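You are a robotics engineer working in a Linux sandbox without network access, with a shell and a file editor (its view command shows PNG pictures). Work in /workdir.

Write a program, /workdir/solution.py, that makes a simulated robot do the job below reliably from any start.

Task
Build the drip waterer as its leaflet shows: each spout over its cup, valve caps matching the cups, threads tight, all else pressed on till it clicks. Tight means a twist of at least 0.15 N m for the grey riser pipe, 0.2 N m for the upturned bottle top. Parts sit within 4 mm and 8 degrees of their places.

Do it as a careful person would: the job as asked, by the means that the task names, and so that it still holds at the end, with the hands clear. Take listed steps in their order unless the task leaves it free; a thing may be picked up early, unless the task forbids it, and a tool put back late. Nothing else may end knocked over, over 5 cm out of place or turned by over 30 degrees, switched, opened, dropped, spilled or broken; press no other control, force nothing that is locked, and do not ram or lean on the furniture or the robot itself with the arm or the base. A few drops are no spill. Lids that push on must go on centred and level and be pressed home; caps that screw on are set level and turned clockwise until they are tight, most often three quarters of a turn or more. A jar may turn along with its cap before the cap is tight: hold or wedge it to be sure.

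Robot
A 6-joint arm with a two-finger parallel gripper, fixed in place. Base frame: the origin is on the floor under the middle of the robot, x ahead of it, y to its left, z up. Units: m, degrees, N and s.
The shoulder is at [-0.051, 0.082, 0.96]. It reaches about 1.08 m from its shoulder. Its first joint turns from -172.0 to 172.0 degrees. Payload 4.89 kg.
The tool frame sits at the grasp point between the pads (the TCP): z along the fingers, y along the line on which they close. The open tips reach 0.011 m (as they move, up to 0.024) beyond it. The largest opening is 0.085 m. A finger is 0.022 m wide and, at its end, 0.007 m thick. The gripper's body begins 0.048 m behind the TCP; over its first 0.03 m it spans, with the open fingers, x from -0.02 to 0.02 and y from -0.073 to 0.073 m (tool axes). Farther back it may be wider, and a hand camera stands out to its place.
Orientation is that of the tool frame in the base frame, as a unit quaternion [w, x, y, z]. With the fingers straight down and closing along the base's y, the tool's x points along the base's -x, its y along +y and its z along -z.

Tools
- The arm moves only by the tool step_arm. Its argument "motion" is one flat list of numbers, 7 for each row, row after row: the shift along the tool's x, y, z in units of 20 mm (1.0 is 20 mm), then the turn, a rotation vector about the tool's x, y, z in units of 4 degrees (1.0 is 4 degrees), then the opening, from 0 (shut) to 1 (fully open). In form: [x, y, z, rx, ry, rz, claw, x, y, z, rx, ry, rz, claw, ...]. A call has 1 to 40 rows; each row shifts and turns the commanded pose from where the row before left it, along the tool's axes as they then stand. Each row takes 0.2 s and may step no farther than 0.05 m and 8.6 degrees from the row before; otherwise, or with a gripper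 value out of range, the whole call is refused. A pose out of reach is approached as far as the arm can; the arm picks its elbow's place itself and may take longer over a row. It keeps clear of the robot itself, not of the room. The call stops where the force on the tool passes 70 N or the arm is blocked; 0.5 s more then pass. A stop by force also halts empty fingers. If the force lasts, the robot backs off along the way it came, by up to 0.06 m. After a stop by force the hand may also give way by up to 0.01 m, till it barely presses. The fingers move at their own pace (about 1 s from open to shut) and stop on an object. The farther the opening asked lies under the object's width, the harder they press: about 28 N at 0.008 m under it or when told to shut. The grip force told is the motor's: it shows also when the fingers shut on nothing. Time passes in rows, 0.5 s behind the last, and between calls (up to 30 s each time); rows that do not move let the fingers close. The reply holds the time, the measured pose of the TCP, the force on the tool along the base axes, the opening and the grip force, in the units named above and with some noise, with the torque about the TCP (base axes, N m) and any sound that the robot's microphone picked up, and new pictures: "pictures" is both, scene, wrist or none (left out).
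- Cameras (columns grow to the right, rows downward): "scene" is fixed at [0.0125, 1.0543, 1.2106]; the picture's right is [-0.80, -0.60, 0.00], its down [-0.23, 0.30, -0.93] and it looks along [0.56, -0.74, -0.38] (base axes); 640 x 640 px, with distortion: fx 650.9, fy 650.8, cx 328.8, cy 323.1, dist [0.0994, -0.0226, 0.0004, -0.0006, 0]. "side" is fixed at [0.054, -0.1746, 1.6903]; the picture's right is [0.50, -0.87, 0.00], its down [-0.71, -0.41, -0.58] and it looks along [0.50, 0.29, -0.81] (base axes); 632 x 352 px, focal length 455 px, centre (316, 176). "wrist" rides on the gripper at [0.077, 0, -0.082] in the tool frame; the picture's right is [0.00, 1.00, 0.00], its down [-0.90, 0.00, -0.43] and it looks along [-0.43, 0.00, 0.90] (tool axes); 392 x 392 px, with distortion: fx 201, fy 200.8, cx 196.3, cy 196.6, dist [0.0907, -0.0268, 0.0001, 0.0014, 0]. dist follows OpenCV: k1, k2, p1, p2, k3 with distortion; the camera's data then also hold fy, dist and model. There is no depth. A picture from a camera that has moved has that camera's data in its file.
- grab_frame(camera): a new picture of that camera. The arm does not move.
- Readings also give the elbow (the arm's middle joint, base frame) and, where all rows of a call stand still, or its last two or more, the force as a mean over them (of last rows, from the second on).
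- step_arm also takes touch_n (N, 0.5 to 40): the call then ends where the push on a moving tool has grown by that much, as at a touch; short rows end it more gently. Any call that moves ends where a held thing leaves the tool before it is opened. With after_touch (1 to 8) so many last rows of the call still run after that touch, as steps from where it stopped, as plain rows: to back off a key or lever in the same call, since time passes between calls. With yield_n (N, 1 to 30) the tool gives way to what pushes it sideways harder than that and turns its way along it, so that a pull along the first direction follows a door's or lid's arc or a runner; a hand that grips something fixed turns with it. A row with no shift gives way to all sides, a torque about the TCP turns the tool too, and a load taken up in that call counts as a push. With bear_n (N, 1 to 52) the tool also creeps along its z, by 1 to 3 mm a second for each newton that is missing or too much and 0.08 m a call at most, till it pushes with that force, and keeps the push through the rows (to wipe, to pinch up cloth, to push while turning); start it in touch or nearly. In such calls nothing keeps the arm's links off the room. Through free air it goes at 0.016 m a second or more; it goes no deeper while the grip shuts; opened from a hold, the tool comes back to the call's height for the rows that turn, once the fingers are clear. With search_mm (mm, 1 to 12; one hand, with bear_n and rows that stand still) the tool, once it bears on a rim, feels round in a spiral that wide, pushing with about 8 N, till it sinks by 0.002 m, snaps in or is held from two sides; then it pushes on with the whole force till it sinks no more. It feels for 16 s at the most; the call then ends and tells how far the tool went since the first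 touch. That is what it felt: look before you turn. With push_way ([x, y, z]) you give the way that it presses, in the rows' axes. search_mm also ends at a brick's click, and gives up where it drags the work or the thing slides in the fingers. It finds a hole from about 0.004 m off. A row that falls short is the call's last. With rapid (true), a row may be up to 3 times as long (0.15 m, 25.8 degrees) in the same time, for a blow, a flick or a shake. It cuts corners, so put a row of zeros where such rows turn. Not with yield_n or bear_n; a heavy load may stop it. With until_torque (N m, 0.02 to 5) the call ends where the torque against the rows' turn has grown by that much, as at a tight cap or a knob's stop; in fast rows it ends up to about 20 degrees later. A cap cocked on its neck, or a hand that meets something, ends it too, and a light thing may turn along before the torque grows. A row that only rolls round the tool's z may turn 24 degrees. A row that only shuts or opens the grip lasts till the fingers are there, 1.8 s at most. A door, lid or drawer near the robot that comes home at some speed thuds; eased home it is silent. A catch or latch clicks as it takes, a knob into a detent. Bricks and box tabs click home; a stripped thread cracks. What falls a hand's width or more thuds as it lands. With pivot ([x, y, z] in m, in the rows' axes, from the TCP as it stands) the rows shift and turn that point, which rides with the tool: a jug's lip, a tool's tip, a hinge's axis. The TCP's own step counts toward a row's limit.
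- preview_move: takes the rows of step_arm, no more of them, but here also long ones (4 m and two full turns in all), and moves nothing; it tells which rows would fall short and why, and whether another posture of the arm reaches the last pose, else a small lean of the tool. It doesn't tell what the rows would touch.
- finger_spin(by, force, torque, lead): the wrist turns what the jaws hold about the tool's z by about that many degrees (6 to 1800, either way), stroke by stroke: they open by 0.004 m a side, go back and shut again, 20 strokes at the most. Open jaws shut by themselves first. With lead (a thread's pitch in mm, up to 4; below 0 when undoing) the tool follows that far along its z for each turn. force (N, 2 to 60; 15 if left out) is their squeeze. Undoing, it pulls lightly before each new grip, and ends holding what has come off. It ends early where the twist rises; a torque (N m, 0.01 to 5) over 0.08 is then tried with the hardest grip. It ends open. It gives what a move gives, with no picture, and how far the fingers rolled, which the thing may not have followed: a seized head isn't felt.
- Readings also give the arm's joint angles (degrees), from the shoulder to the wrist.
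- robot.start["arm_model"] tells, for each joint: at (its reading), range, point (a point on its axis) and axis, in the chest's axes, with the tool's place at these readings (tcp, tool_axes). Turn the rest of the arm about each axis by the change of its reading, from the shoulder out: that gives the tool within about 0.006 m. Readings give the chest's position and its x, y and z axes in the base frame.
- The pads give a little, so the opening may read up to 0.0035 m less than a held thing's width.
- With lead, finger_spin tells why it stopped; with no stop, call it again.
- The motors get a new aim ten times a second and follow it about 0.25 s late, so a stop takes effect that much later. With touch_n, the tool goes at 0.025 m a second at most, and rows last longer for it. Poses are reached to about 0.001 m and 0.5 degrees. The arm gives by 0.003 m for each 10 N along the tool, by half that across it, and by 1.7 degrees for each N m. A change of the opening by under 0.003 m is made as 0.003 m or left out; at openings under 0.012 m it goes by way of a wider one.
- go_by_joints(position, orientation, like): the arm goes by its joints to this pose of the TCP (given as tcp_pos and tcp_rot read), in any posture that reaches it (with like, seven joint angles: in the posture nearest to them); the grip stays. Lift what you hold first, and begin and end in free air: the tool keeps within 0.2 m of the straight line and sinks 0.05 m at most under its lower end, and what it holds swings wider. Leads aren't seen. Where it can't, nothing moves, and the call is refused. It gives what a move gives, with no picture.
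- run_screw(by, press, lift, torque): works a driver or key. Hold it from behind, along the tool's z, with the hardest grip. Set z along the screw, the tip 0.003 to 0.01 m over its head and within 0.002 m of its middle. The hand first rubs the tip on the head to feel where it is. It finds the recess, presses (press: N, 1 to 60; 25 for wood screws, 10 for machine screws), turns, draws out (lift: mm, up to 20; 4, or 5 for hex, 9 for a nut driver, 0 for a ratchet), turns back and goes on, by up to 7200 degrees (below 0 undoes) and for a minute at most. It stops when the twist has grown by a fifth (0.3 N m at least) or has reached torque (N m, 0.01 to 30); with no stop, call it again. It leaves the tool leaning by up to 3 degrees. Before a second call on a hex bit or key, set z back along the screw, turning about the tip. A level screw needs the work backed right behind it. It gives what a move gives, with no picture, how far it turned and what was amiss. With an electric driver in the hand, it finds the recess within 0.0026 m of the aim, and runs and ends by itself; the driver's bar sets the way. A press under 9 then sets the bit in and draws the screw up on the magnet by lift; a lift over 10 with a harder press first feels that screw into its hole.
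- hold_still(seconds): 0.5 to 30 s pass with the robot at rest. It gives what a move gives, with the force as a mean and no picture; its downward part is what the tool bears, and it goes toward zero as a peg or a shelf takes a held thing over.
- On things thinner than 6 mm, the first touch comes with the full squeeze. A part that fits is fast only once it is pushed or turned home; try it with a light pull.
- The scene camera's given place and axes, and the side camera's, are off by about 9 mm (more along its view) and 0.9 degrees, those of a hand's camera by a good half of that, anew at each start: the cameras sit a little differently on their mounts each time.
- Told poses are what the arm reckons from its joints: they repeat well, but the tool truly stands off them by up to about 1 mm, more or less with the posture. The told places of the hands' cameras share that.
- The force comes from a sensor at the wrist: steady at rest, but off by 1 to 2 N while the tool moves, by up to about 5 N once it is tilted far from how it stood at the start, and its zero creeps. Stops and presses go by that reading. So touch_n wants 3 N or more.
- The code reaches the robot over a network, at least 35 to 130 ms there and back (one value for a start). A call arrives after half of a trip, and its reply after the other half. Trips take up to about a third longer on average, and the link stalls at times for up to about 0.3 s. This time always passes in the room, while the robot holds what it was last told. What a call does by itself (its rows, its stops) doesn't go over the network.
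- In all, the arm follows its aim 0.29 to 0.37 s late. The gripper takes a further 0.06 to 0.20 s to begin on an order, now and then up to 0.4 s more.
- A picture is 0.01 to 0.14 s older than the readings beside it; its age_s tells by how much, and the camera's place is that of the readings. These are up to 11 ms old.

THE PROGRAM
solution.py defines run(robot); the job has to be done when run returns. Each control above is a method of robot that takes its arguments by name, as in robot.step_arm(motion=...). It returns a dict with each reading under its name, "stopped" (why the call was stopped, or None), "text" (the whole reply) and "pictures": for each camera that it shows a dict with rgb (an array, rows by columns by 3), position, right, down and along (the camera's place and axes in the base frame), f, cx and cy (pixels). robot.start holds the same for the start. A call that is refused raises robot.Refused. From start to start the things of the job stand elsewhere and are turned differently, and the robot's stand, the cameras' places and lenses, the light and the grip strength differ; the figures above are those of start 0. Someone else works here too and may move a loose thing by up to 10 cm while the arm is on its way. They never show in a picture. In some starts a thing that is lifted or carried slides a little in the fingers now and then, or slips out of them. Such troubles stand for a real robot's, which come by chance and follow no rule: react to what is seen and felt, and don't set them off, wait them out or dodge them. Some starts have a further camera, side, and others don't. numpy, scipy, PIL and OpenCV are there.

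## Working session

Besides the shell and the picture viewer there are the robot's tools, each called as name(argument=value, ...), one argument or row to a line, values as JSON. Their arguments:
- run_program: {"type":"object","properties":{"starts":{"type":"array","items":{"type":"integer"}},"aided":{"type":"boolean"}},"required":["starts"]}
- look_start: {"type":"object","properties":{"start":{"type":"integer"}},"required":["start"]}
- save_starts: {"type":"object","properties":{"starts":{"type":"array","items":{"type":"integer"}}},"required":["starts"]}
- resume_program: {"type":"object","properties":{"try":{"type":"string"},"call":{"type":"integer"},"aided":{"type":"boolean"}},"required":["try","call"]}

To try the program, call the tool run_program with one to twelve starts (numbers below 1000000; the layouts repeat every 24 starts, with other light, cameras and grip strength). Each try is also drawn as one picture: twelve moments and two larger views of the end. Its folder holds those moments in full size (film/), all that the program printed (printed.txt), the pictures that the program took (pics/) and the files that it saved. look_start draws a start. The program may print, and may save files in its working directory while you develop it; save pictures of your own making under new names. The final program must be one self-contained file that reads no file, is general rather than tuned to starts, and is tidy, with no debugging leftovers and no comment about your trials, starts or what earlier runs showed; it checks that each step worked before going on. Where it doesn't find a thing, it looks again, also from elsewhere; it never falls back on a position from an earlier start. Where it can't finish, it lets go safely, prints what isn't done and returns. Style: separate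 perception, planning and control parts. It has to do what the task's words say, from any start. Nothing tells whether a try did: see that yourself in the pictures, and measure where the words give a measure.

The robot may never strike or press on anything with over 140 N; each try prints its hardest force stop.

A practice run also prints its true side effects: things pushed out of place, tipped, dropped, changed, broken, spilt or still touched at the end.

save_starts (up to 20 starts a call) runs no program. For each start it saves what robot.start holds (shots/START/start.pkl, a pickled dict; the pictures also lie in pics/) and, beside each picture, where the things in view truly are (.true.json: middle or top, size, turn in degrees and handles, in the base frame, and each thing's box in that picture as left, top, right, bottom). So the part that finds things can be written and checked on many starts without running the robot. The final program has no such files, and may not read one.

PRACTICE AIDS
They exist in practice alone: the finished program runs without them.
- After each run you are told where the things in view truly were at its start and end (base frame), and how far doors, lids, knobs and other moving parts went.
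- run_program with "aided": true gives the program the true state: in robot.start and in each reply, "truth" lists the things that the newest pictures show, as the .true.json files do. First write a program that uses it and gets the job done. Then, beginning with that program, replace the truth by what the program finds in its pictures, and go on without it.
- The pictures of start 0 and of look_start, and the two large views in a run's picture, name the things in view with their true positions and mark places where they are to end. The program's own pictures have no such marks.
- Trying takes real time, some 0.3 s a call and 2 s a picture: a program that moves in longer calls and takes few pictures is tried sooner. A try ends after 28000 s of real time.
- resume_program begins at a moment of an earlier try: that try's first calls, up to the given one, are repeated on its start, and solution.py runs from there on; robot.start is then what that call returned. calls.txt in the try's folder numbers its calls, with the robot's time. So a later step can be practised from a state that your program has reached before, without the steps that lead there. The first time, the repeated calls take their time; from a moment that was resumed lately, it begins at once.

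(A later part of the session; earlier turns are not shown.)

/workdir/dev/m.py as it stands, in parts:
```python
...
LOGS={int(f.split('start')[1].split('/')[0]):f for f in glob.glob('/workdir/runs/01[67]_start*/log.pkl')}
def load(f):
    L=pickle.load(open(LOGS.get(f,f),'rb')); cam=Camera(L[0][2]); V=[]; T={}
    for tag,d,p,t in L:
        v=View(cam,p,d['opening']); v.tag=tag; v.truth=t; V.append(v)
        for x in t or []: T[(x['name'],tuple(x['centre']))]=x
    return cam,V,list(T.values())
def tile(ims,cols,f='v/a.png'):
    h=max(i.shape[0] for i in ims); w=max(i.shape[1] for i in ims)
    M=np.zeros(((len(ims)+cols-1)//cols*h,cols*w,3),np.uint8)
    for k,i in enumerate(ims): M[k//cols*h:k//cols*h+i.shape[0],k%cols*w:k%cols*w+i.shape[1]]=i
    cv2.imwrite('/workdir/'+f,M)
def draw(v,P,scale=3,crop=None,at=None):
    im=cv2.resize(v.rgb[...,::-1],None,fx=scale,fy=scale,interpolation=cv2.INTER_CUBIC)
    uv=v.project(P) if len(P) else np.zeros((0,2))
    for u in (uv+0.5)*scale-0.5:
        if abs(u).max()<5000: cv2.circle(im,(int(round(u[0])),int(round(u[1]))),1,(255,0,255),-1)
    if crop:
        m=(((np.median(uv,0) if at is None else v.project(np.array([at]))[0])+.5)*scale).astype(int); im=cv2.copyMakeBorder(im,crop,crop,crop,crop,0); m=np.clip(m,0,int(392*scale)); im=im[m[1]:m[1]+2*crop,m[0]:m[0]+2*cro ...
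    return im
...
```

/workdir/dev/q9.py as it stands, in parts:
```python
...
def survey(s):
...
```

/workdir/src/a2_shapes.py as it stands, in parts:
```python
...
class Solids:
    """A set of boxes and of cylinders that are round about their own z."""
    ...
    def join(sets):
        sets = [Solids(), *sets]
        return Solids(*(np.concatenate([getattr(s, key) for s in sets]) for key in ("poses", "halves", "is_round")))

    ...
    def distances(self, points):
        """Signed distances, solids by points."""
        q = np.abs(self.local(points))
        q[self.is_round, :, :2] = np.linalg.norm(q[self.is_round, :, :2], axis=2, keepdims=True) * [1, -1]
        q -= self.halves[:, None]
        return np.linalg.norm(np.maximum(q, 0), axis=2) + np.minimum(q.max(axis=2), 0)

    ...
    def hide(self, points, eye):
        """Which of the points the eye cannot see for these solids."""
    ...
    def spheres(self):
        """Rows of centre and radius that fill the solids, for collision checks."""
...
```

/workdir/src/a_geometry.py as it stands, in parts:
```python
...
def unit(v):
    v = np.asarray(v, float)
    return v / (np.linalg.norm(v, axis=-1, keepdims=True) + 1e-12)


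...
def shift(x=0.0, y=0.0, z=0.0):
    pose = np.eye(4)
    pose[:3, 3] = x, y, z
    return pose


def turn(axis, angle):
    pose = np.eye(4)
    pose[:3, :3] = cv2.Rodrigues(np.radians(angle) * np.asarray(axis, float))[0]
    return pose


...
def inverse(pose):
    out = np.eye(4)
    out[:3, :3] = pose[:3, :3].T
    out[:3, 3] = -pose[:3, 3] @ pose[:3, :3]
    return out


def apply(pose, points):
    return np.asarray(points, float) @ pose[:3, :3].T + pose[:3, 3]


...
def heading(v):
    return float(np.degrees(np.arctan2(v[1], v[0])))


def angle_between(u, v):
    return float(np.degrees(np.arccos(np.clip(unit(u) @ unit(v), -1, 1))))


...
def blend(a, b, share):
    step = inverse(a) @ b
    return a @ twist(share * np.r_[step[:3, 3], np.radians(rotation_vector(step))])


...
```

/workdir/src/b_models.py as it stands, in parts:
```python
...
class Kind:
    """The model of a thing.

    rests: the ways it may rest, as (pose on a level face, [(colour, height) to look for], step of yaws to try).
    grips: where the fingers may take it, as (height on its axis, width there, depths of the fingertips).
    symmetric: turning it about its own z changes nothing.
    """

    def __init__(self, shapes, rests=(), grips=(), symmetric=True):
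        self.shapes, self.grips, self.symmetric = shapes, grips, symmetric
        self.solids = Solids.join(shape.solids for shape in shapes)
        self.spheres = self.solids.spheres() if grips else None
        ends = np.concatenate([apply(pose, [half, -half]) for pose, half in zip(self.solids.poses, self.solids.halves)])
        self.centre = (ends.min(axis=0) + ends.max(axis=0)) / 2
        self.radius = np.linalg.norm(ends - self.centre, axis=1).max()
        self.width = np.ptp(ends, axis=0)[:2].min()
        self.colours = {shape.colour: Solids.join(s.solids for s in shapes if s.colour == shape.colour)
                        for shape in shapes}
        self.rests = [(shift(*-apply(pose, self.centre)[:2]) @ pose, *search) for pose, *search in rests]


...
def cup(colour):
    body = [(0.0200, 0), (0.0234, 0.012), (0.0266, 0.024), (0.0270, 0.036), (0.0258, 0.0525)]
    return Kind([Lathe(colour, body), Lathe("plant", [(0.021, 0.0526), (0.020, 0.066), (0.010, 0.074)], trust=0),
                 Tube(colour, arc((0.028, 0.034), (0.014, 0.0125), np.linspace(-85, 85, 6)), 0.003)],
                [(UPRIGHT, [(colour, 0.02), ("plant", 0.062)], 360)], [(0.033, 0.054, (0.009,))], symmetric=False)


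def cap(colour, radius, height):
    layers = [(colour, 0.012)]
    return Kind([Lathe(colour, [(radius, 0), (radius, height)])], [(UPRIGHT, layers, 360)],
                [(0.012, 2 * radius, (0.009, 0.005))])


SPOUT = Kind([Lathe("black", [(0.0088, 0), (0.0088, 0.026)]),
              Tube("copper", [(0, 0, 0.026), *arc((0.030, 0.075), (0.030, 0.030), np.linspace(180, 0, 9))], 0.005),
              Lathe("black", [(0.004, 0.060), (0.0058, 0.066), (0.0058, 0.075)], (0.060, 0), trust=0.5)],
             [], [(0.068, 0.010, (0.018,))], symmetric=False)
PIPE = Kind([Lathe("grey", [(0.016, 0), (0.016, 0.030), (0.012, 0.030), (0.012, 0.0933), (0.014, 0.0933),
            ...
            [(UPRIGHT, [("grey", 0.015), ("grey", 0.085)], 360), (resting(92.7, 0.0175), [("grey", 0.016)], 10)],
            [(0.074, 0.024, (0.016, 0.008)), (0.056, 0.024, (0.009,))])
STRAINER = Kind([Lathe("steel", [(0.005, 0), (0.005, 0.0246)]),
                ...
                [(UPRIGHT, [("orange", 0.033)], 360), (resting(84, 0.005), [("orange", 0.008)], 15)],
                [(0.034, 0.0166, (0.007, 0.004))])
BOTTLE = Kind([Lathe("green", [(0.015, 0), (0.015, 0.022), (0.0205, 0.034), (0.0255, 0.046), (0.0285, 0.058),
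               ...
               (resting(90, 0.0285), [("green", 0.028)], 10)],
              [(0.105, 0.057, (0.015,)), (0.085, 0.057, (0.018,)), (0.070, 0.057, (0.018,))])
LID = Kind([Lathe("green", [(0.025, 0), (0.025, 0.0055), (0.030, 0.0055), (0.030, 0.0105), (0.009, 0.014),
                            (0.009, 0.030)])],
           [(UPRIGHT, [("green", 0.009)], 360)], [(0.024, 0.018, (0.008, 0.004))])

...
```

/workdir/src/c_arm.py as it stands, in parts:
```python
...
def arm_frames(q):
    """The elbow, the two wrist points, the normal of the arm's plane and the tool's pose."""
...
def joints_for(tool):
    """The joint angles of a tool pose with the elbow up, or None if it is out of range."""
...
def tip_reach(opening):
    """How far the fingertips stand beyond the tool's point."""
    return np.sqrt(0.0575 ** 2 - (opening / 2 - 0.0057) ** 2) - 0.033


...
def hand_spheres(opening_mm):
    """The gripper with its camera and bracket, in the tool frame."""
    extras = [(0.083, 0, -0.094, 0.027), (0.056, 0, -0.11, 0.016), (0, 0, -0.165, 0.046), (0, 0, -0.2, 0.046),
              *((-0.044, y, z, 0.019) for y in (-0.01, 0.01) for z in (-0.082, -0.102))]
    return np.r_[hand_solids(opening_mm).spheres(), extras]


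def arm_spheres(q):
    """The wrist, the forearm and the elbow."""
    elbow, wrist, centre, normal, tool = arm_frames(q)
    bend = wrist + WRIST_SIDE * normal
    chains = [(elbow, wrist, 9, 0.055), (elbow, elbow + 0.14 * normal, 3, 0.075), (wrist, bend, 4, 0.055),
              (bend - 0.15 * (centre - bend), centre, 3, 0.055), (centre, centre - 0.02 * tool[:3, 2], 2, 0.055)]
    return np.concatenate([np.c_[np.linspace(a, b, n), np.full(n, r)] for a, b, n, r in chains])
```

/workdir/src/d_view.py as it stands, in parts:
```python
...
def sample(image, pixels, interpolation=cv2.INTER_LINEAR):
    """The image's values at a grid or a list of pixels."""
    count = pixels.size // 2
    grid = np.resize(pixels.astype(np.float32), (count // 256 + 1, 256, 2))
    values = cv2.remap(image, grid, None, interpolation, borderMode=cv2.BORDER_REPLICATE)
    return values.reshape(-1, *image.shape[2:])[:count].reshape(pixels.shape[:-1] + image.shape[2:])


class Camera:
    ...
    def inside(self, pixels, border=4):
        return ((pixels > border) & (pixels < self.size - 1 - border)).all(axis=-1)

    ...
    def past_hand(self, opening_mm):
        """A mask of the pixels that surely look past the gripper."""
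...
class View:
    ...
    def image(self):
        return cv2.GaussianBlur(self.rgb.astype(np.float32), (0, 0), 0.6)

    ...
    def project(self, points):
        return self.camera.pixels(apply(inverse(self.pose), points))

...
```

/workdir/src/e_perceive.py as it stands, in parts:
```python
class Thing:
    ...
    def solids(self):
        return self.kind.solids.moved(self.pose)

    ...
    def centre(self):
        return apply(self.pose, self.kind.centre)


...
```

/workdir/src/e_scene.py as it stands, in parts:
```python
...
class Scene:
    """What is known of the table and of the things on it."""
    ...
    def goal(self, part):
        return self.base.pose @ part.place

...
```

View /workdir/v/a.png

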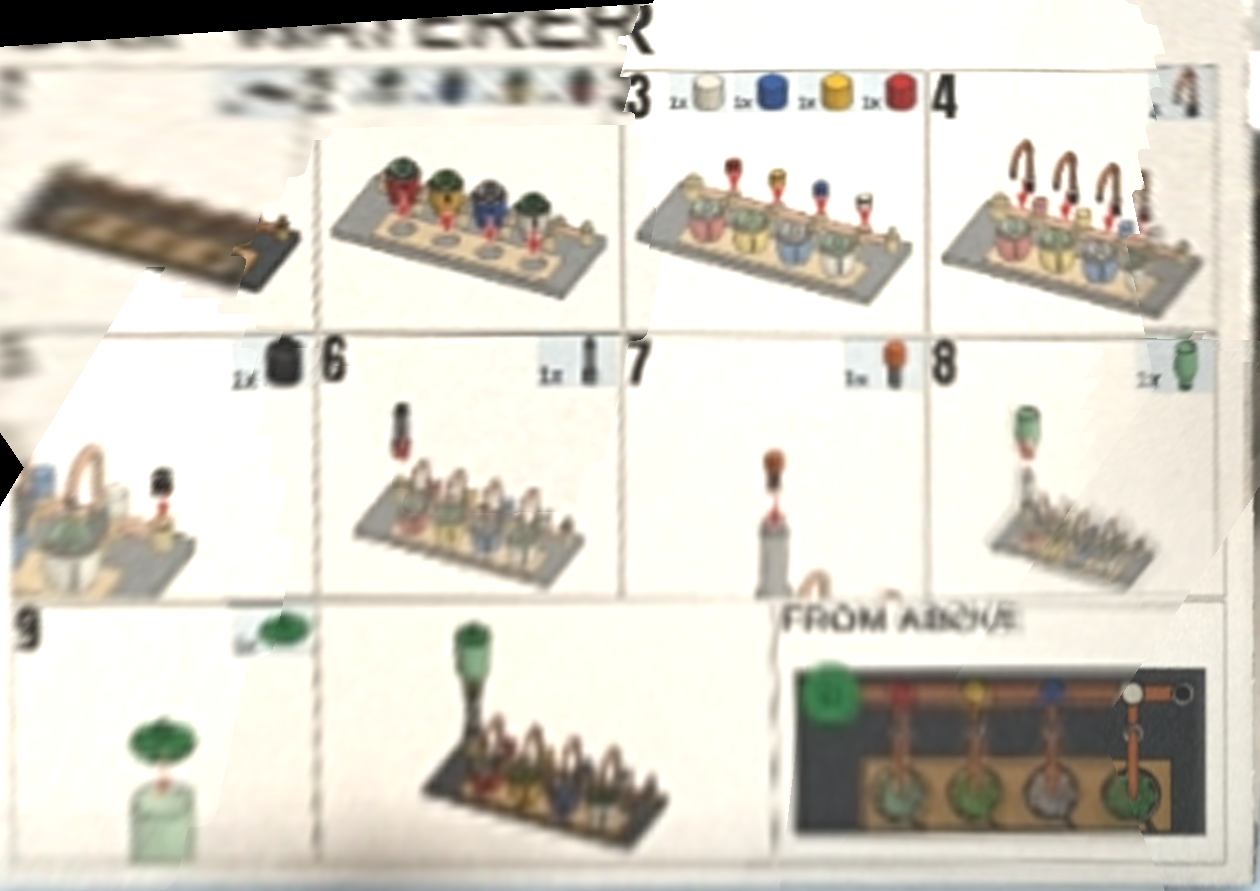

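```bash
cd /workdir; cat > src/f_plan.py <<'E'


# ======================================================================================
# Planning
# ======================================================================================

HOVER, BACK_OFF, LIFT = 0.04, 0.06, 0.03
CARRY_HEIGHT = 0.09


def raised(pose, height):
    return shift(z=height) @ pose


def line(a, b, step=0.025):
    distance, angle = gap(a, b)
    count = int(max(distance / step, angle / 7)) + 1
    return [blend(a, b, (i + 1) / count) for i in range(count)]


def swing(a, b):
    """A path round the robot's first joint that turns the tool as evenly moving joints would."""
    qa, qb = joints_for(a), joints_for(b)
    if qa is None or qb is None:
        return None
    start, end = (np.array([heading(p), np.hypot(*p[:2]), p[2]]) for p in (a[:3, 3] - SHOULDER, b[:3, 3] - SHOULDER))

    def poses(count):
        path = []
        for share in np.arange(1, count + 1) / count:
            bearing, radius, z = start + share * (end - start)
            pose = arm_frames(qa + share * (qb - qa))[-1]
            pose[:3, 3] = SHOULDER + apply(turn(Z, bearing), [radius, 0, z])
            path.append(pose)
        return path

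    rough = [a, *poses(8)]
    largest = np.max([gap(p, q) for p, q in zip(rough, rough[1:])], axis=0)
    return poses(int(8 * max(largest / [0.032, 7.5])) + 1)


class Space:
    """Tells how far the robot, with what it carries, keeps from the obstacles."""

    def __init__(self, obstacles, opening, part=None, hold=None):
        self.obstacles, self.spheres = obstacles, hand_spheres(round(opening * 1000))
        if part is not None:
            self.spheres = np.r_[self.spheres, np.c_[apply(hold, part.kind.spheres[:, :3]), part.kind.spheres[:, 3]]]

    def hand_gaps(self, tool):
        near = self.obstacles.near(apply(tool, -0.05 * Z), 0.22)
        return (near.distances(apply(tool, self.spheres[:, :3])) - self.spheres[:, 3]).min(axis=1)

    def gaps(self, tool):
        """The gaps to the obstacles near the hand and the arm's least gap; negative if out of reach."""
        q = joints_for(tool)
        if q is None:
            return np.array([-1.0])
        arm = arm_spheres(q)
        return np.r_[self.hand_gaps(tool), (self.obstacles.distance(arm[:, :3]) - arm[:, 3]).min() - 0.005]

    def crowding(self, *tools):
        """A cost that grows as the gaps shrink, and is infinite where the robot does not fit."""
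        cost = 0.0
        for tool in tools:
            gaps = self.gaps(tool)
            if gaps.min() < 0.0015:
                return np.inf
            cost += (np.maximum(1 - gaps / 0.014, 0) ** 2).sum()
        return cost

    def is_clear(self, path, margin):
        return path is not None and all(self.gaps(tool).min() > margin for tool in path)

    def routes(self, start, end, floor):
        """Clear paths that rise, swing above the floor and come down again, the lowest first."""
        margins = [min(0.012, self.gaps(pose).min() - 0.002) for pose in (start, end)]
        if gap(start, end)[0] < 0.05 and self.is_clear(swing(start, end), min(margins)):
            yield swing(start, end)
        lows = [pose[2, 3] + floor - (apply(pose, self.spheres[:, :3])[:, 2] - self.spheres[:, 3]).min()
                for pose in (start, end)]
        for rise, pull in sorted(itertools.product((0, 0.03, 0.06, 0.1, 0.15, 0.21, 0.27), (0, 0.06, 0.14, 0.25)), key=sum):
            vias = []
            for pose, low in zip((start, end), lows):
                out = (pose[:3, 3] - SHOULDER) * [1, 1, 0]
                inward = -unit(out) * np.clip(np.linalg.norm(out) - 0.5, -pull / 2, pull)
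                vias.append(shift(*inward + max(low + rise - pose[2, 3], 0) * Z) @ pose)
            up, across, down = line(start, vias[0]), swing(*vias), line(vias[1], end)
            if self.is_clear(across, min(0.012, max(min(margins), 0.004))) and self.is_clear(up, margins[0]) \
                    and self.is_clear(down, margins[1]):
                yield [*up, vias[0], *across, vias[1], *down]


class Grasp:
    """A way to hold a part: the tool's pose in the part's frame, and the openings of the fingers."""

    def __init__(self, height, width, depth, play, bearing, lean):
        self.key, self.bearing, self.lean = (height, depth, play, lean), bearing, lean
        self.width, self.opening = width, min(width + 2 * play, MAX_OPENING)
        self.tool = shift(z=height) @ turn(Z, bearing) @ FLIP @ turn(Y, lean) @ shift(z=depth - tip_reach(width))

    def fits(self, kind):
        """Whether nothing but the pads comes near the part itself."""
        return all(Space(kind.solids, opening).hand_gaps(self.tool).min() > 0.0014
                   for opening in (self.width + 0.008, self.opening))


def posture_cost(tool):
    """Upright hands with the wrist in mid range are the most exact."""
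    q = joints_for(tool)
    return (angle_between(tool[:3, 2], -Z) / 45) ** 2 + 0.3 * (q[5] / 170) ** 2 + max(25 - q[2], 0) / 20


class Planner:
    """Chooses viewpoints, grasps and places in the scene as it is known."""

    def __init__(self, scene):
        self.scene = scene

    def space(self, opening, without=None, hold=None):
        obstacles = Solids.join([self.scene.room, self.scene.solids(without)])
        return Space(obstacles, opening, without if hold is not None else None, hold)

    def viewpoints(self, thing, target, distance, yaw, pitch):
        """Tool poses from which the camera sees the target, those nearest to the wish first."""
        space, screen = self.space(MAX_OPENING), Solids.join([self.scene.room, self.scene.solids(thing)])
        sight = apply(turn(Y, -12), Z)
        wishes = itertools.product(range(-180, 180, 20), range(-45, 31, 15), (0, 0.04, 0.1))
        for turned, pitched, farther in sorted(wishes, key=lambda w: abs(w[0]) + abs(w[1] - pitch) * 1.5 + 400 * w[2]):
            facing = turn(Z, heading(target - SHOULDER) + yaw + turned) @ FLIP @ turn(Y, pitched)
            tool = shift(*target - apply(facing, CAMERA_MOUNT[:3, 3] + (distance + farther) * sight)) @ facing
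            eye = apply(tool, CAMERA_MOUNT[:3, 3])
            if space.gaps(tool).min() > 0.02 and not screen.hide(target[None] + 0.03 * unit(eye - target), eye)[0]:
                yield tool

    def grasps(self, part, pose):
        """The grasps that the part allows at that pose, with their costs."""
        kind, found = part.kind, []
        upright = pose[2, 2] > 0.9
        first = 0 if upright else heading(pose[2, :3])
        leans = (0, 12, 24, 36, 50) if upright else (35, 45, 55, 70, 90, 110, 125, 145, 180)
        for (rank, (height, width, depth)), lean, bearing, play in itertools.product(
                enumerate(kind.grips), {*leans, *(-lean for lean in leans)}, range(0, 360, 15), (0.008, 0.004)):
            grasp = Grasp(height, width, depth, play, first + bearing, lean)
            tool = pose @ grasp.tool
            if tool[2, 2] < -0.5 and abs(tool[2, 1]) < 0.3 and joints_for(tool) is not None:
                found.append((0.25 * rank + 0.8 * (play < 0.008) + posture_cost(tool) + 3 * abs(tool[2, 1]), grasp))
        return sorted(found, key=lambda row: row[0])

    def settings(self, part, goal, hold, opening):
        """The tool poses that set the held part at its goal, with their costs, the best first."""
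        hand, loaded = self.space(opening, part), self.space(opening, part, hold)
        found = []
        for spin in range(0, 360, 15) if part.kind.symmetric else [0]:
            tool = goal @ turn(Z, spin) @ inverse(hold)
            if tool[2, 2] < -0.4 and joints_for(tool) is not None:
                cost = hand.crowding(tool, tool @ shift(z=-BACK_OFF)) + loaded.crowding(raised(tool, HOVER))
                found.append((cost + posture_cost(tool), tool))
        return sorted((row for row in found if row[0] < np.inf), key=lambda row: row[0])

    def transfers(self, part, pose, goal):
        """The grasps that can take the part from the pose to the goal, with their costs, the best first."""
        found, set_costs = [], {}
        for cost, grasp in self.grasps(part, pose):
            if len(found) > 8 and cost > sorted(row[0] for row in found)[8] - min(set_costs.values()):
                break
            key = grasp.key if part.kind.symmetric else (grasp.key, grasp.bearing)
            if set_costs.get(key) == np.inf:
                continue
            tool, hold = pose @ grasp.tool, inverse(grasp.tool)
            cost += self.space(grasp.opening, part).crowding(tool, tool @ shift(z=-BACK_OFF))
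            if cost < np.inf:
                cost += self.space(grasp.width, part).crowding(tool)
                cost += np.inf * (self.space(grasp.width, part, hold).gaps(raised(tool, LIFT)).min() < 0) if False else 0
            if cost < np.inf and key not in set_costs:
                rows = self.settings(part, goal, hold, grasp.width + 0.008) if grasp.fits(part.kind) else []
                set_costs[key] = rows[0][0] if rows else np.inf
            if cost < np.inf and set_costs[key] < np.inf:
                found.append((cost + set_costs[key], grasp))
        return sorted(found, key=lambda row: row[0])
E
python - <<'E'
s=open('/workdir/src/f_plan.py').read()
s=s.replace('''            if cost < np.inf:
                cost += self.space(grasp.width, part).crowding(tool)
                cost += np.inf * (self.space(grasp.width, part, hold).gaps(raised(tool, LIFT)).min() < 0) if False else 0
''','''            if cost < np.inf:
                cost += self.space(grasp.width, part).crowding(tool, raised(tool, LIFT))
''')
s=s.replace('''    def space(self, opening, without=None, hold=None):
        obstacles = Solids.join([self.scene.room, self.scene.solids(without)])
        return Space(obstacles, opening, without if hold is not None else None, hold)
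''','''    def obstacles(self, *without):
        return Solids.join([self.scene.room, self.scene.solids(*without)])
''').replace("space, screen = self.space(MAX_OPENING), Solids.join([self.scene.room, self.scene.solids(thing)])","space, screen = Space(self.obstacles(), MAX_OPENING), self.obstacles(thing)")
s=s.replace("hand, loaded = self.space(opening, part), self.space(opening, part, hold)","hand, loaded = Space(self.obstacles(part), opening), Space(self.obstacles(part), opening, part, hold)")
s=s.replace("found, set_costs = [], {}","found, set_costs, obstacles = [], {}, self.obstacles(part)").replace("self.space(grasp.opening, part)","Space(obstacles, grasp.opening)").replace("self.space(grasp.width, part)","Space(obstacles, grasp.width)")
open('/workdir/src/f_plan.py','w').write(s)
s=open('/workdir/src/b_models.py').read()
s=s.replace("as (height on its axis, width there, depths of the fingertips).","as (height on its axis, width there, how far the tips go past it).")
s=s.replace("[(0.033, 0.054, (0.009,))]","[(0.033, 0.054, 0.009)]").replace("[(0.012, 2 * radius, (0.009, 0.005))]","[(0.012, 2 * radius, depth) for depth in (0.0085, 0.004)]")
s=s.replace("[(0.068, 0.010, (0.018,))]","[(0.037, 0.010, 0.006), (0.05, 0.010, 0.012), (0.068, 0.010, 0.018)]")
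s=s.replace("[(0.074, 0.024, (0.016, 0.008)), (0.056, 0.024, (0.009,))]","[(0.074, 0.024, 0.014), (0.074, 0.024, 0.008), (0.056, 0.024, 0.009)]")
s=s.replace("[(0.034, 0.0166, (0.007, 0.004))]","[(0.034, 0.0166, depth) for depth in (0.007, 0.002)]")
s=s.replace("[(0.105, 0.057, (0.015,)), (0.085, 0.057, (0.018,)), (0.070, 0.057, (0.018,))]","[(height, 0.057, 0.016) for height in (0.085, 0.105, 0.070)]")
s=s.replace("[(0.024, 0.018, (0.008, 0.004))]","[(0.024, 0.018, depth) for depth in (0.008, 0.004)]")
open('/workdir/src/b_models.py','w').write(s)
E
cat > dev/q13.py <<'E'
__name__='x'
exec(open('/workdir/dev/q9.py').read())
import os
SC=pickle.load(open('dev/scenes.pkl','rb')) if os.path.exists('dev/scenes.pkl') else {}
for s in sorted(LOGS):
    if s not in SC:
        sc,V,T=survey(s); SC[s]=(sc.level,sc.low,sc.high,[t.pose for t in sc.things])
pickle.dump(SC,open('dev/scenes.pkl','wb'))
for s in [int(a) for a in sys.argv[1:]] or sorted(SC):
    sc=Scene(); sc.level,sc.low,sc.high,ps=SC[s]
    for t,p in zip(sc.things,ps): t.pose=p
    pl=Planner(sc); out=[]; t0=time.time()
    for p in sc.parts:
        r=pl.transfers(p,p.pose,sc.goal(p))
        if r:
            c,g=r[0]; hold=inverse(g.tool); tool=pl.settings(p,sc.goal(p),hold,g.width+.008)[0][1]
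            path=next(Space(pl.obstacles(p),g.width,p,hold).routes(raised(p.pose@g.tool,LIFT),raised(tool,HOVER),sc.level+CARRY_HEIGHT),None)
            out.append('%s %.1f l%d%s%s'%(p.name[:1]+p.name[-1:],c,g.lean,' b%d h%d'%(g.bearing,g.key[0]*1000) if p.kind is SPOUT else '','' if path else ' NOPATH'))
        else: out.append(p.name+' NONE')
        p.pose=sc.goal(p)
    print(s,', '.join(out),round(time.time()-t0))
E
python dev/q13.py | grep -v leat
```

```text
50 rp 0.1 l0, yp 0.0 l0, bp 0.1 l0, wp 0.1 l0, rp 0.6 l0, yp 0.6 l0, bp 0.6 l0, wp 0.6 l0, rt 0.2 l12 b210 h37, yt 0.2 l12 b195 h37, bt 0.2 l12 b195 h37, wt 0.1 l0 b180 h37, dp 0.7 l0, re 3.7 l55, sr 3.9 l55, bp 2.5 l55, ld 0.9 l-24 29
51 rp 0.6 l24, yp 0.2 l0, bp 0.2 l12, wp 0.1 l0, rp 0.6 l0, yp 0.6 l0, bp 1.6 l24, wp 1.6 l24, rt 0.1 l12 b210 h37, yt 0.2 l12 b195 h37, bt 0.2 l12 b195 h37, wt 0.0 l0 b180 h37, dp 1.8 l24, re 3.7 l55, sr 0.4 l0, bp 2.1 l-45, ld 0.1 l0 28
53 rp 0.1 l0, yp 0.0 l0, bp 0.1 l0, wp 0.2 l0, rp 0.6 l0, yp 0.6 l0, bp 0.6 l0, wp 0.6 l0, rt 1.9 l36 b165 h37, yt 0.2 l12 b195 h37, bt 0.2 l12 b195 h37, wt 0.1 l0 b180 h37, dp 0.7 l0, riser pipe NONE, sr 1.3 l12, bottle top NONE, ld 0.1 l0 34
56 rp 0.1 l0, yp 0.1 l0, bp 0.1 l0, wp 0.0 l0, rp 0.6 l0, yp 0.6 l0, bp 0.6 l0, wp 0.6 l0, rt 1.2 l24 b180 h37, yt 0.2 l12 b195 h37, bt 0.2 l12 b195 h37, wt 0.1 l0 b180 h37, dp 0.7 l0, re 3.7 l55, sr 0.4 l0, bp 0.4 l-12, ld 0.1 l0 29
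57 rp 0.1 l0, yp 0.1 l0, bp 0.1 l0, wp 0.1 l0, rp 0.6 l0, yp 0.6 l0, bp 0.6 l0, wp 0.6 l0, rt 0.2 l12 b210 h37, yt 0.2 l12 b195 h37, bt 0.2 l12 b195 h37, wt 0.0 l0 b180 h37, dp 0.7 l0, re 3.7 l-55, sr 0.4 l0, bp 5.0 l55, ld 0.1 l0 31
58 rp 0.1 l0, yp 0.1 l0, bp 0.0 l0, wp 0.1 l0, rp 0.6 l0, yp 0.9 l0, bp 0.6 l0, wp 0.6 l0, rt 0.2 l12 b210 h37, yt 0.2 l12 b195 h37, bt 0.2 l12 b195 h37, wt 0.0 l0 b180 h37, dp 0.7 l0, riser pipe NONE, sr 2.2 l12, bp 2.5 l-45, ld 0.1 l0 36
63 rp 0.1 l0, yp 0.1 l0, bp 0.5 l-12, wp 0.1 l0, rp 0.6 l0, yp 0.6 l0, bp 0.6 l0, wp 0.6 l0, rt 0.2 l12 b210 h37, yt 0.2 l12 b195 h37, bt 0.2 l12 b195 h37, wt 0.0 l0 b180 h37, dp 0.8 l0, re 3.7 l55, sr 0.4 l0, bp 0.3 l0, ld 0.1 l0 30
64 rp 0.3 l12, yp 0.0 l0, bp 0.1 l0, wp 0.2 l-12, rp 0.6 l0, yp 0.6 l0, bp 0.6 l0, wp 0.6 l0, rt 0.2 l12 b210 h37, yt 0.2 l12 b195 h37, bt 0.2 l12 b195 h37, wt 0.0 l0 b180 h37, dp 1.1 l12, re 3.7 l55, sr 0.4 l0, bp 2.4 l45, ld 0.1 l0 30
65 rp 0.0 l0, yp 0.1 l0, bp 0.1 l0, wp 0.0 l0, rp 0.6 l0, yp 0.9 l12, bp 0.6 l0, wp 0.9 l12, rt 0.2 l12 b210 h37, yt 0.2 l12 b195 h37, bt 0.2 l12 b195 h37, wt 0.0 l0 b180 h37, dp 0.7 l0, riser pipe NONE, sr 0.4 l0, bottle top NONE, ld 0.1 l0 25
66 rp 0.0 l0, yp 0.0 l0, bp 0.2 l12, wp 0.1 l0, rp 0.6 l0, yp 0.6 l0, bp 0.6 l0, wp 0.6 l0, rt 1.6 l-12 b180 h68, yt 0.2 l12 b195 h37, bt 0.2 l12 b195 h37, wt 0.0 l0 b180 h37, dp 0.7 l0, riser pipe NONE, sr 0.8 l12, bp 0.4 l-12, ld 0.2 l0 32
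67 rp 0.1 l0, yp 1.4 l-24, bp 0.6 l24, wp 0.0 l0, rp 4.9 l-36, yp 0.6 l0, bp 0.6 l0, wp 0.6 l0, rt 0.2 l12 b210 h37, yt 0.2 l12 b195 h37, bt 0.2 l12 b195 h37, wt 0.0 l0 b180 h37, dp 1.1 l-12, re 3.7 l55, strainer NONE, bp 2.2 l45, ld 0.1 l0 37
68 rp 0.0 l0, yp 0.3 l-12, bp 0.1 l0, wp 0.1 l0, rp 0.6 l0, yp 0.6 l0, bp 0.6 l0, wp 0.6 l0, rt 1.0 l0 b180 h68, yt 0.2 l12 b195 h37, bt 0.2 l12 b195 h37, wt 0.2 l0 b180 h37, drain cap NONE, riser pipe NONE, strainer NONE, bottle top NONE, ld 0.4 l-12 33
69 rp 0.3 l12, yp 0.1 l0, bp 0.2 l12, wp 0.0 l0, rp 0.6 l0, yp 0.9 l-12, bp 0.6 l0, wp 0.6 l0, rt 0.2 l12 b210 h37, yt 0.2 l12 b195 h37, bt 0.2 l12 b195 h37, wt 0.1 l0 b180 h37, dp 0.7 l0, riser pipe NONE, sr 0.4 l0, bottle top NONE, ld 0.4 l-12 30
71 rp 0.0 l0, yp 0.2 l0, bp 0.0 l0, wp 0.0 l0, rp 2.3 l12, yp 0.6 l0, bp 0.6 l0, wp 0.7 l0, rt 0.2 l12 b210 h37, yt 0.2 l12 b195 h37, bt 0.2 l12 b195 h37, wt 0.1 l0 b180 h37, dp 0.8 l0, re 3.7 l-55, sr 2.2 l0, bp 2.3 l-45, ld 0.9 l-24 35
```

```bash
cd /workdir; cat > dev/q14.py <<'E'
exec(open('/workdir/dev/m.py').read())
SC=pickle.load(open('dev/scenes.pkl','rb'))
for s in sorted(SC):
    sc=Scene(); sc.level,sc.low,sc.high,ps=SC[s]
    for t,p in zip(sc.things,ps): t.pose=p
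    pl=Planner(sc)
    for p in sc.parts:
        if p.kind in (PIPE,BOTTLE):
            G=sc.goal(p); ob=pl.obstacles(p); picks=set()
            for c,g in pl.grasps(p,p.pose):
                t=p.pose@g.tool
                if g.lean not in picks and Space(ob,g.opening).crowding(t,t@shift(z=-BACK_OFF))<np.inf and g.fits(p.kind): picks.add(g.lean)
            sets={}
            for l in (0,35,-35,45,-45,55,-55):
                g=Grasp(*p.kind.grips[0],0.008,0,l); sets[l]=len(pl.settings(p,G,inverse(g.tool),g.width+.008))
            print(s,p.name[:4],'at',p.centre[:2].round(2),'hd %d'%heading(p.pose[:3,2]),'stud-wall %.2f'%(G[0,3]-sc.high[0]),'leaf',apply(inverse(sc.leaflet.pose),G[:3,3])[:2].round(2),'picks',sorted(l for l in picks if abs(l)<=90),'sets',list(sets.values()))
        p.pose=sc.goal(p)
E
python dev/q14.py
```

```text
50 rise at [0.46 0.7 ] hd -86 stud-wall -0.33 leaf [-0.12 -0.12] picks [-90, -70, -55, -45, 55, 70, 90] sets [23, 15, 15, 13, 13, 9, 9]
50 bott at [0.6  0.61] hd -117 stud-wall -0.33 leaf [-0.12 -0.12] picks [-90, -70, -55, -45, -35, 55, 70, 90] sets [23, 16, 17, 13, 15, 13, 15]
51 rise at [0.43 0.47] hd 177 stud-wall -0.28 leaf [-0.07 -0.15] picks [-90, -70, -55, -45, -35, 55, 70, 90] sets [23, 21, 18, 17, 15, 13, 13]
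51 bott at [0.31 0.59] hd 157 stud-wall -0.28 leaf [-0.07 -0.15] picks [-90, -70, -55, -45, -35, 35, 45, 55, 70, 90] sets [23, 23, 23, 20, 20, 18, 19]
53 rise at [0.59 0.57] hd 62 stud-wall -0.26 leaf [-0.06 -0.12] picks [-90, -70, 70, 90] sets [23, 14, 14, 11, 11, 9, 8]
53 bott at [0.68 0.54] hd -67 stud-wall -0.26 leaf [-0.06 -0.12] picks [-90, 70, 90] sets [23, 14, 15, 13, 15, 12, 14]
56 rise at [0.59 0.55] hd -88 stud-wall -0.27 leaf [-0.06 -0.13] picks [-90, -70, -55, -45, -35, 55, 70, 90] sets [22, 11, 11, 10, 9, 7, 7]
56 bott at [0.77 0.56] hd 0 stud-wall -0.27 leaf [-0.06 -0.13] picks [-50, -36, -24, -12, 12, 24, 36, 50] sets [22, 11, 13, 11, 13, 11, 13]
57 rise at [0.43 0.34] hd 7 stud-wall -0.27 leaf [-0.06 -0.16] picks [-90, -70, -55, -45, -35, 55, 70, 90] sets [23, 16, 15, 13, 13, 10, 10]
57 bott at [0.71 0.41] hd -166 stud-wall -0.27 leaf [-0.06 -0.16] picks [-90, -70, 45, 55, 70, 90] sets [23, 16, 17, 15, 16, 14, 15]
58 rise at [0.66 0.48] hd -27 stud-wall -0.28 leaf [-0.07 -0.14] picks [-90, -70, 90] sets [23, 19, 17, 14, 13, 9, 9]
58 bott at [0.48 0.34] hd 143 stud-wall -0.28 leaf [-0.07 -0.14] picks [-90, -70, -55, -45, 45, 55, 70, 90] sets [23, 18, 19, 16, 17, 15, 16]
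63 rise at [0.59 0.83] hd -118 stud-wall -0.26 leaf [-0.05 -0.16] picks [-70, -55, -45, 55, 70] sets [23, 11, 11, 11, 9, 8, 7]
63 bott at [0.71 0.62] hd 0 stud-wall -0.26 leaf [-0.05 -0.16] picks [-50, -36, -24, -12, 0, 12, 24, 36, 50] sets [23, 13, 14, 13, 14, 12, 13]
64 rise at [0.42 0.41] hd -101 stud-wall -0.27 leaf [-0.05 -0.16] picks [-90, -70, -55, -45, -35, 55, 70, 90] sets [22, 20, 17, 15, 14, 10, 10]
64 bott at [0.58 0.51] hd 161 stud-wall -0.27 leaf [-0.05 -0.16] picks [-90, -70, -55, -45, -35, 45, 55, 70, 90] sets [22, 22, 22, 16, 18, 14, 16]
65 rise at [0.59 0.8 ] hd 157 stud-wall -0.26 leaf [-0.04 -0.13] picks [] sets [23, 17, 14, 13, 12, 9, 8]
65 bott at [0.6  0.53] hd -17 stud-wall -0.26 leaf [-0.04 -0.13] picks [-90] sets [23, 17, 18, 15, 16, 14, 15]
66 rise at [0.54 0.84] hd 42 stud-wall -0.29 leaf [-0.08 -0.12] picks [] sets [23, 13, 13, 12, 10, 8, 8]
66 bott at [0.62 0.71] hd 0 stud-wall -0.29 leaf [-0.08 -0.12] picks [-50, -36, -24, -12, 12, 24, 36, 50] sets [23, 14, 15, 13, 14, 13, 14]
67 rise at [0.33 0.83] hd -175 stud-wall -0.26 leaf [-0.04 -0.15] picks [-90, -70, -55, -45, -35, 35, 45, 55, 70, 90] sets [22, 16, 13, 12, 11, 8, 8]
67 bott at [0.41 0.76] hd 177 stud-wall -0.26 leaf [-0.04 -0.15] picks [-90, -70, -55, -45, -35, 45, 55, 70, 90] sets [22, 15, 17, 12, 14, 12, 14]
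68 rise at [0.42 0.81] hd 6 stud-wall -0.06 leaf [ 0.16 -0.39] picks [-90, 90] sets [0, 0, 0, 0, 0, 0, 0]
68 bott at [0.46 0.72] hd 166 stud-wall -0.06 leaf [ 0.16 -0.39] picks [-90, -70, -55, -45, -35, 45, 55, 70, 90] sets [0, 0, 0, 0, 0, 0, 0]
69 rise at [0.39 0.45] hd 4 stud-wall -0.27 leaf [-0.06 -0.12] picks [-90, -70, 90] sets [23, 15, 14, 13, 11, 8, 7]
69 bott at [0.59 0.62] hd -91 stud-wall -0.27 leaf [-0.06 -0.12] picks [-90, 90] sets [23, 15, 16, 14, 15, 13, 14]
71 rise at [0.64 0.43] hd 103 stud-wall -0.09 leaf [ 0.12 -0.45] picks [-90, -70, -55, -45, 55, 70, 90] sets [0, 6, 6, 5, 5, 4, 4]
71 bott at [0.56 0.6 ] hd -168 stud-wall -0.09 leaf [ 0.12 -0.45] picks [-90, -70, -55, -45, -35, 45, 55, 70, 90] sets [19, 11, 12, 11, 12, 11, 12]
```

```bash
cd /workdir; cat > dev/q15.py <<'E'
exec(open('/workdir/dev/m.py').read())
SC=pickle.load(open('dev/scenes.pkl','rb')); cal=pickle.load(open('dev/cal.pkl','rb'))
ims=[cv2.resize(cv2.imread(f'shots/{s}/pics/000_scene.png'),(520,520)) for s in (20,23,8)]
for s,k in ((68,12),(71,11),(56,11)):
    cam,V,T=load(s); lv,lo,hi,ps=SC[s]
    cam.correction=np.eye(4); W=[v for v in V if v.tag=='cal']; fit(BASE,ps[0],W,Solids(),LEVEL,(10,8,6,4),calibrate=True,by_colour=True); fit(BASE,ps[0],W,Solids(),LEVEL,(4,3,2,2),calibrate=True)
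    y=np.linspace(-.5,1,150); P=np.concatenate([np.c_[0*y+hi[0]+dx,y,0*y+lv+dz] for dx,dz in ((0,0),(-.05,.175),(-.05,.22))])
    ims.append(cv2.resize(draw(V[k],P,2),(520,520)))
tile(ims,3)
E
python dev/q15.py
```

```text
(no output)
```

View /workdir/v/a.png

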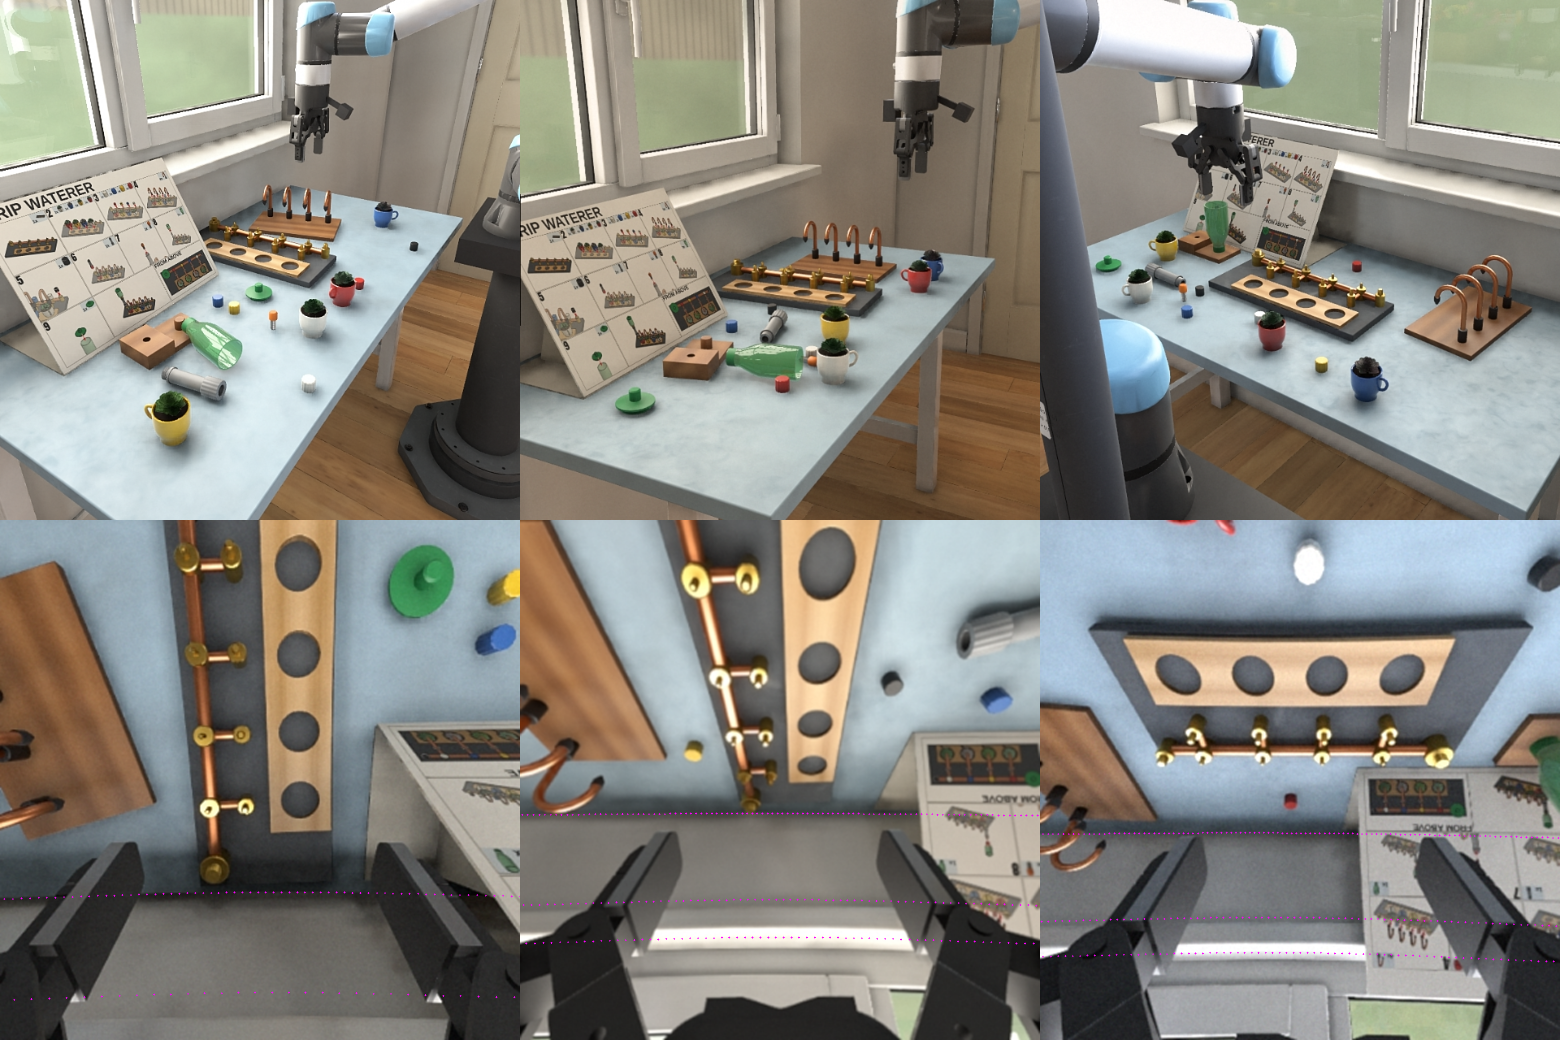

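```bash
cd /workdir; cat > dev/q16.py <<'E'
exec(open('/workdir/dev/m.py').read())
SC=pickle.load(open('dev/scenes.pkl','rb'))
ims=[]
for s in (68,71,56,65,66,67):
    cam,V,T=load(s); lv,lo,hi,ps=SC[s]
    W=[v for v in V if v.tag=='cal']; fit(BASE,ps[0],W,Solids(),LEVEL,(10,8,6,4),calibrate=True,by_colour=True); fit(BASE,ps[0],W,Solids(),LEVEL,(4,3,2,2),calibrate=True)
    x0=ps[1][0,3]+0.211
    xs=np.arange(-.1,.16,.002); zs=np.arange(.32,-.03,-.002); ys=ps[1][1,3]-np.linspace(.27,.62,15)
    P=np.stack(np.meshgrid(x0+xs,lv+zs,ys),-1)[...,[0,2,1]]
    tot=np.zeros(P.shape[:2]); n=tot.copy()
    for v in V:
        g=np.log(cv2.GaussianBlur(v.image.mean(2),(0,0),1)+20); m=np.hypot(cv2.Sobel(g,5,1,0),cv2.Sobel(g,5,0,1)).clip(0,.4)
        px=v.project(P); k=v.camera.inside(px)&(sample(v.camera.past_hand(85),px)>.99)
        w=np.minimum(k.sum(2),3)/3; tot+=w*np.sqrt((sample(m,px)*k).sum(2)/(k.sum(2)+1e-9)); n+=w
    im=cv2.applyColorMap(cv2.resize((tot/(n+.5)*480).clip(0,255).astype(np.uint8),None,fx=4,fy=4,interpolation=0),cv2.COLORMAP_INFERNO)
    for x in np.arange(-.1,.16,.05):
        for z in np.arange(0,.31,.05): cv2.drawMarker(im,(int((x+.1)/.002*4+2),int((.32-z)/.002*4+2)),(0,255,0),0,6)
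    cv2.putText(im,'%d hi %.3f'%(s,hi[0]-x0),(5,20),0,.6,(255,255,255)); ims.append(im)
tile(ims,3)
E
python dev/q16.py
```

```text
(no output)
```

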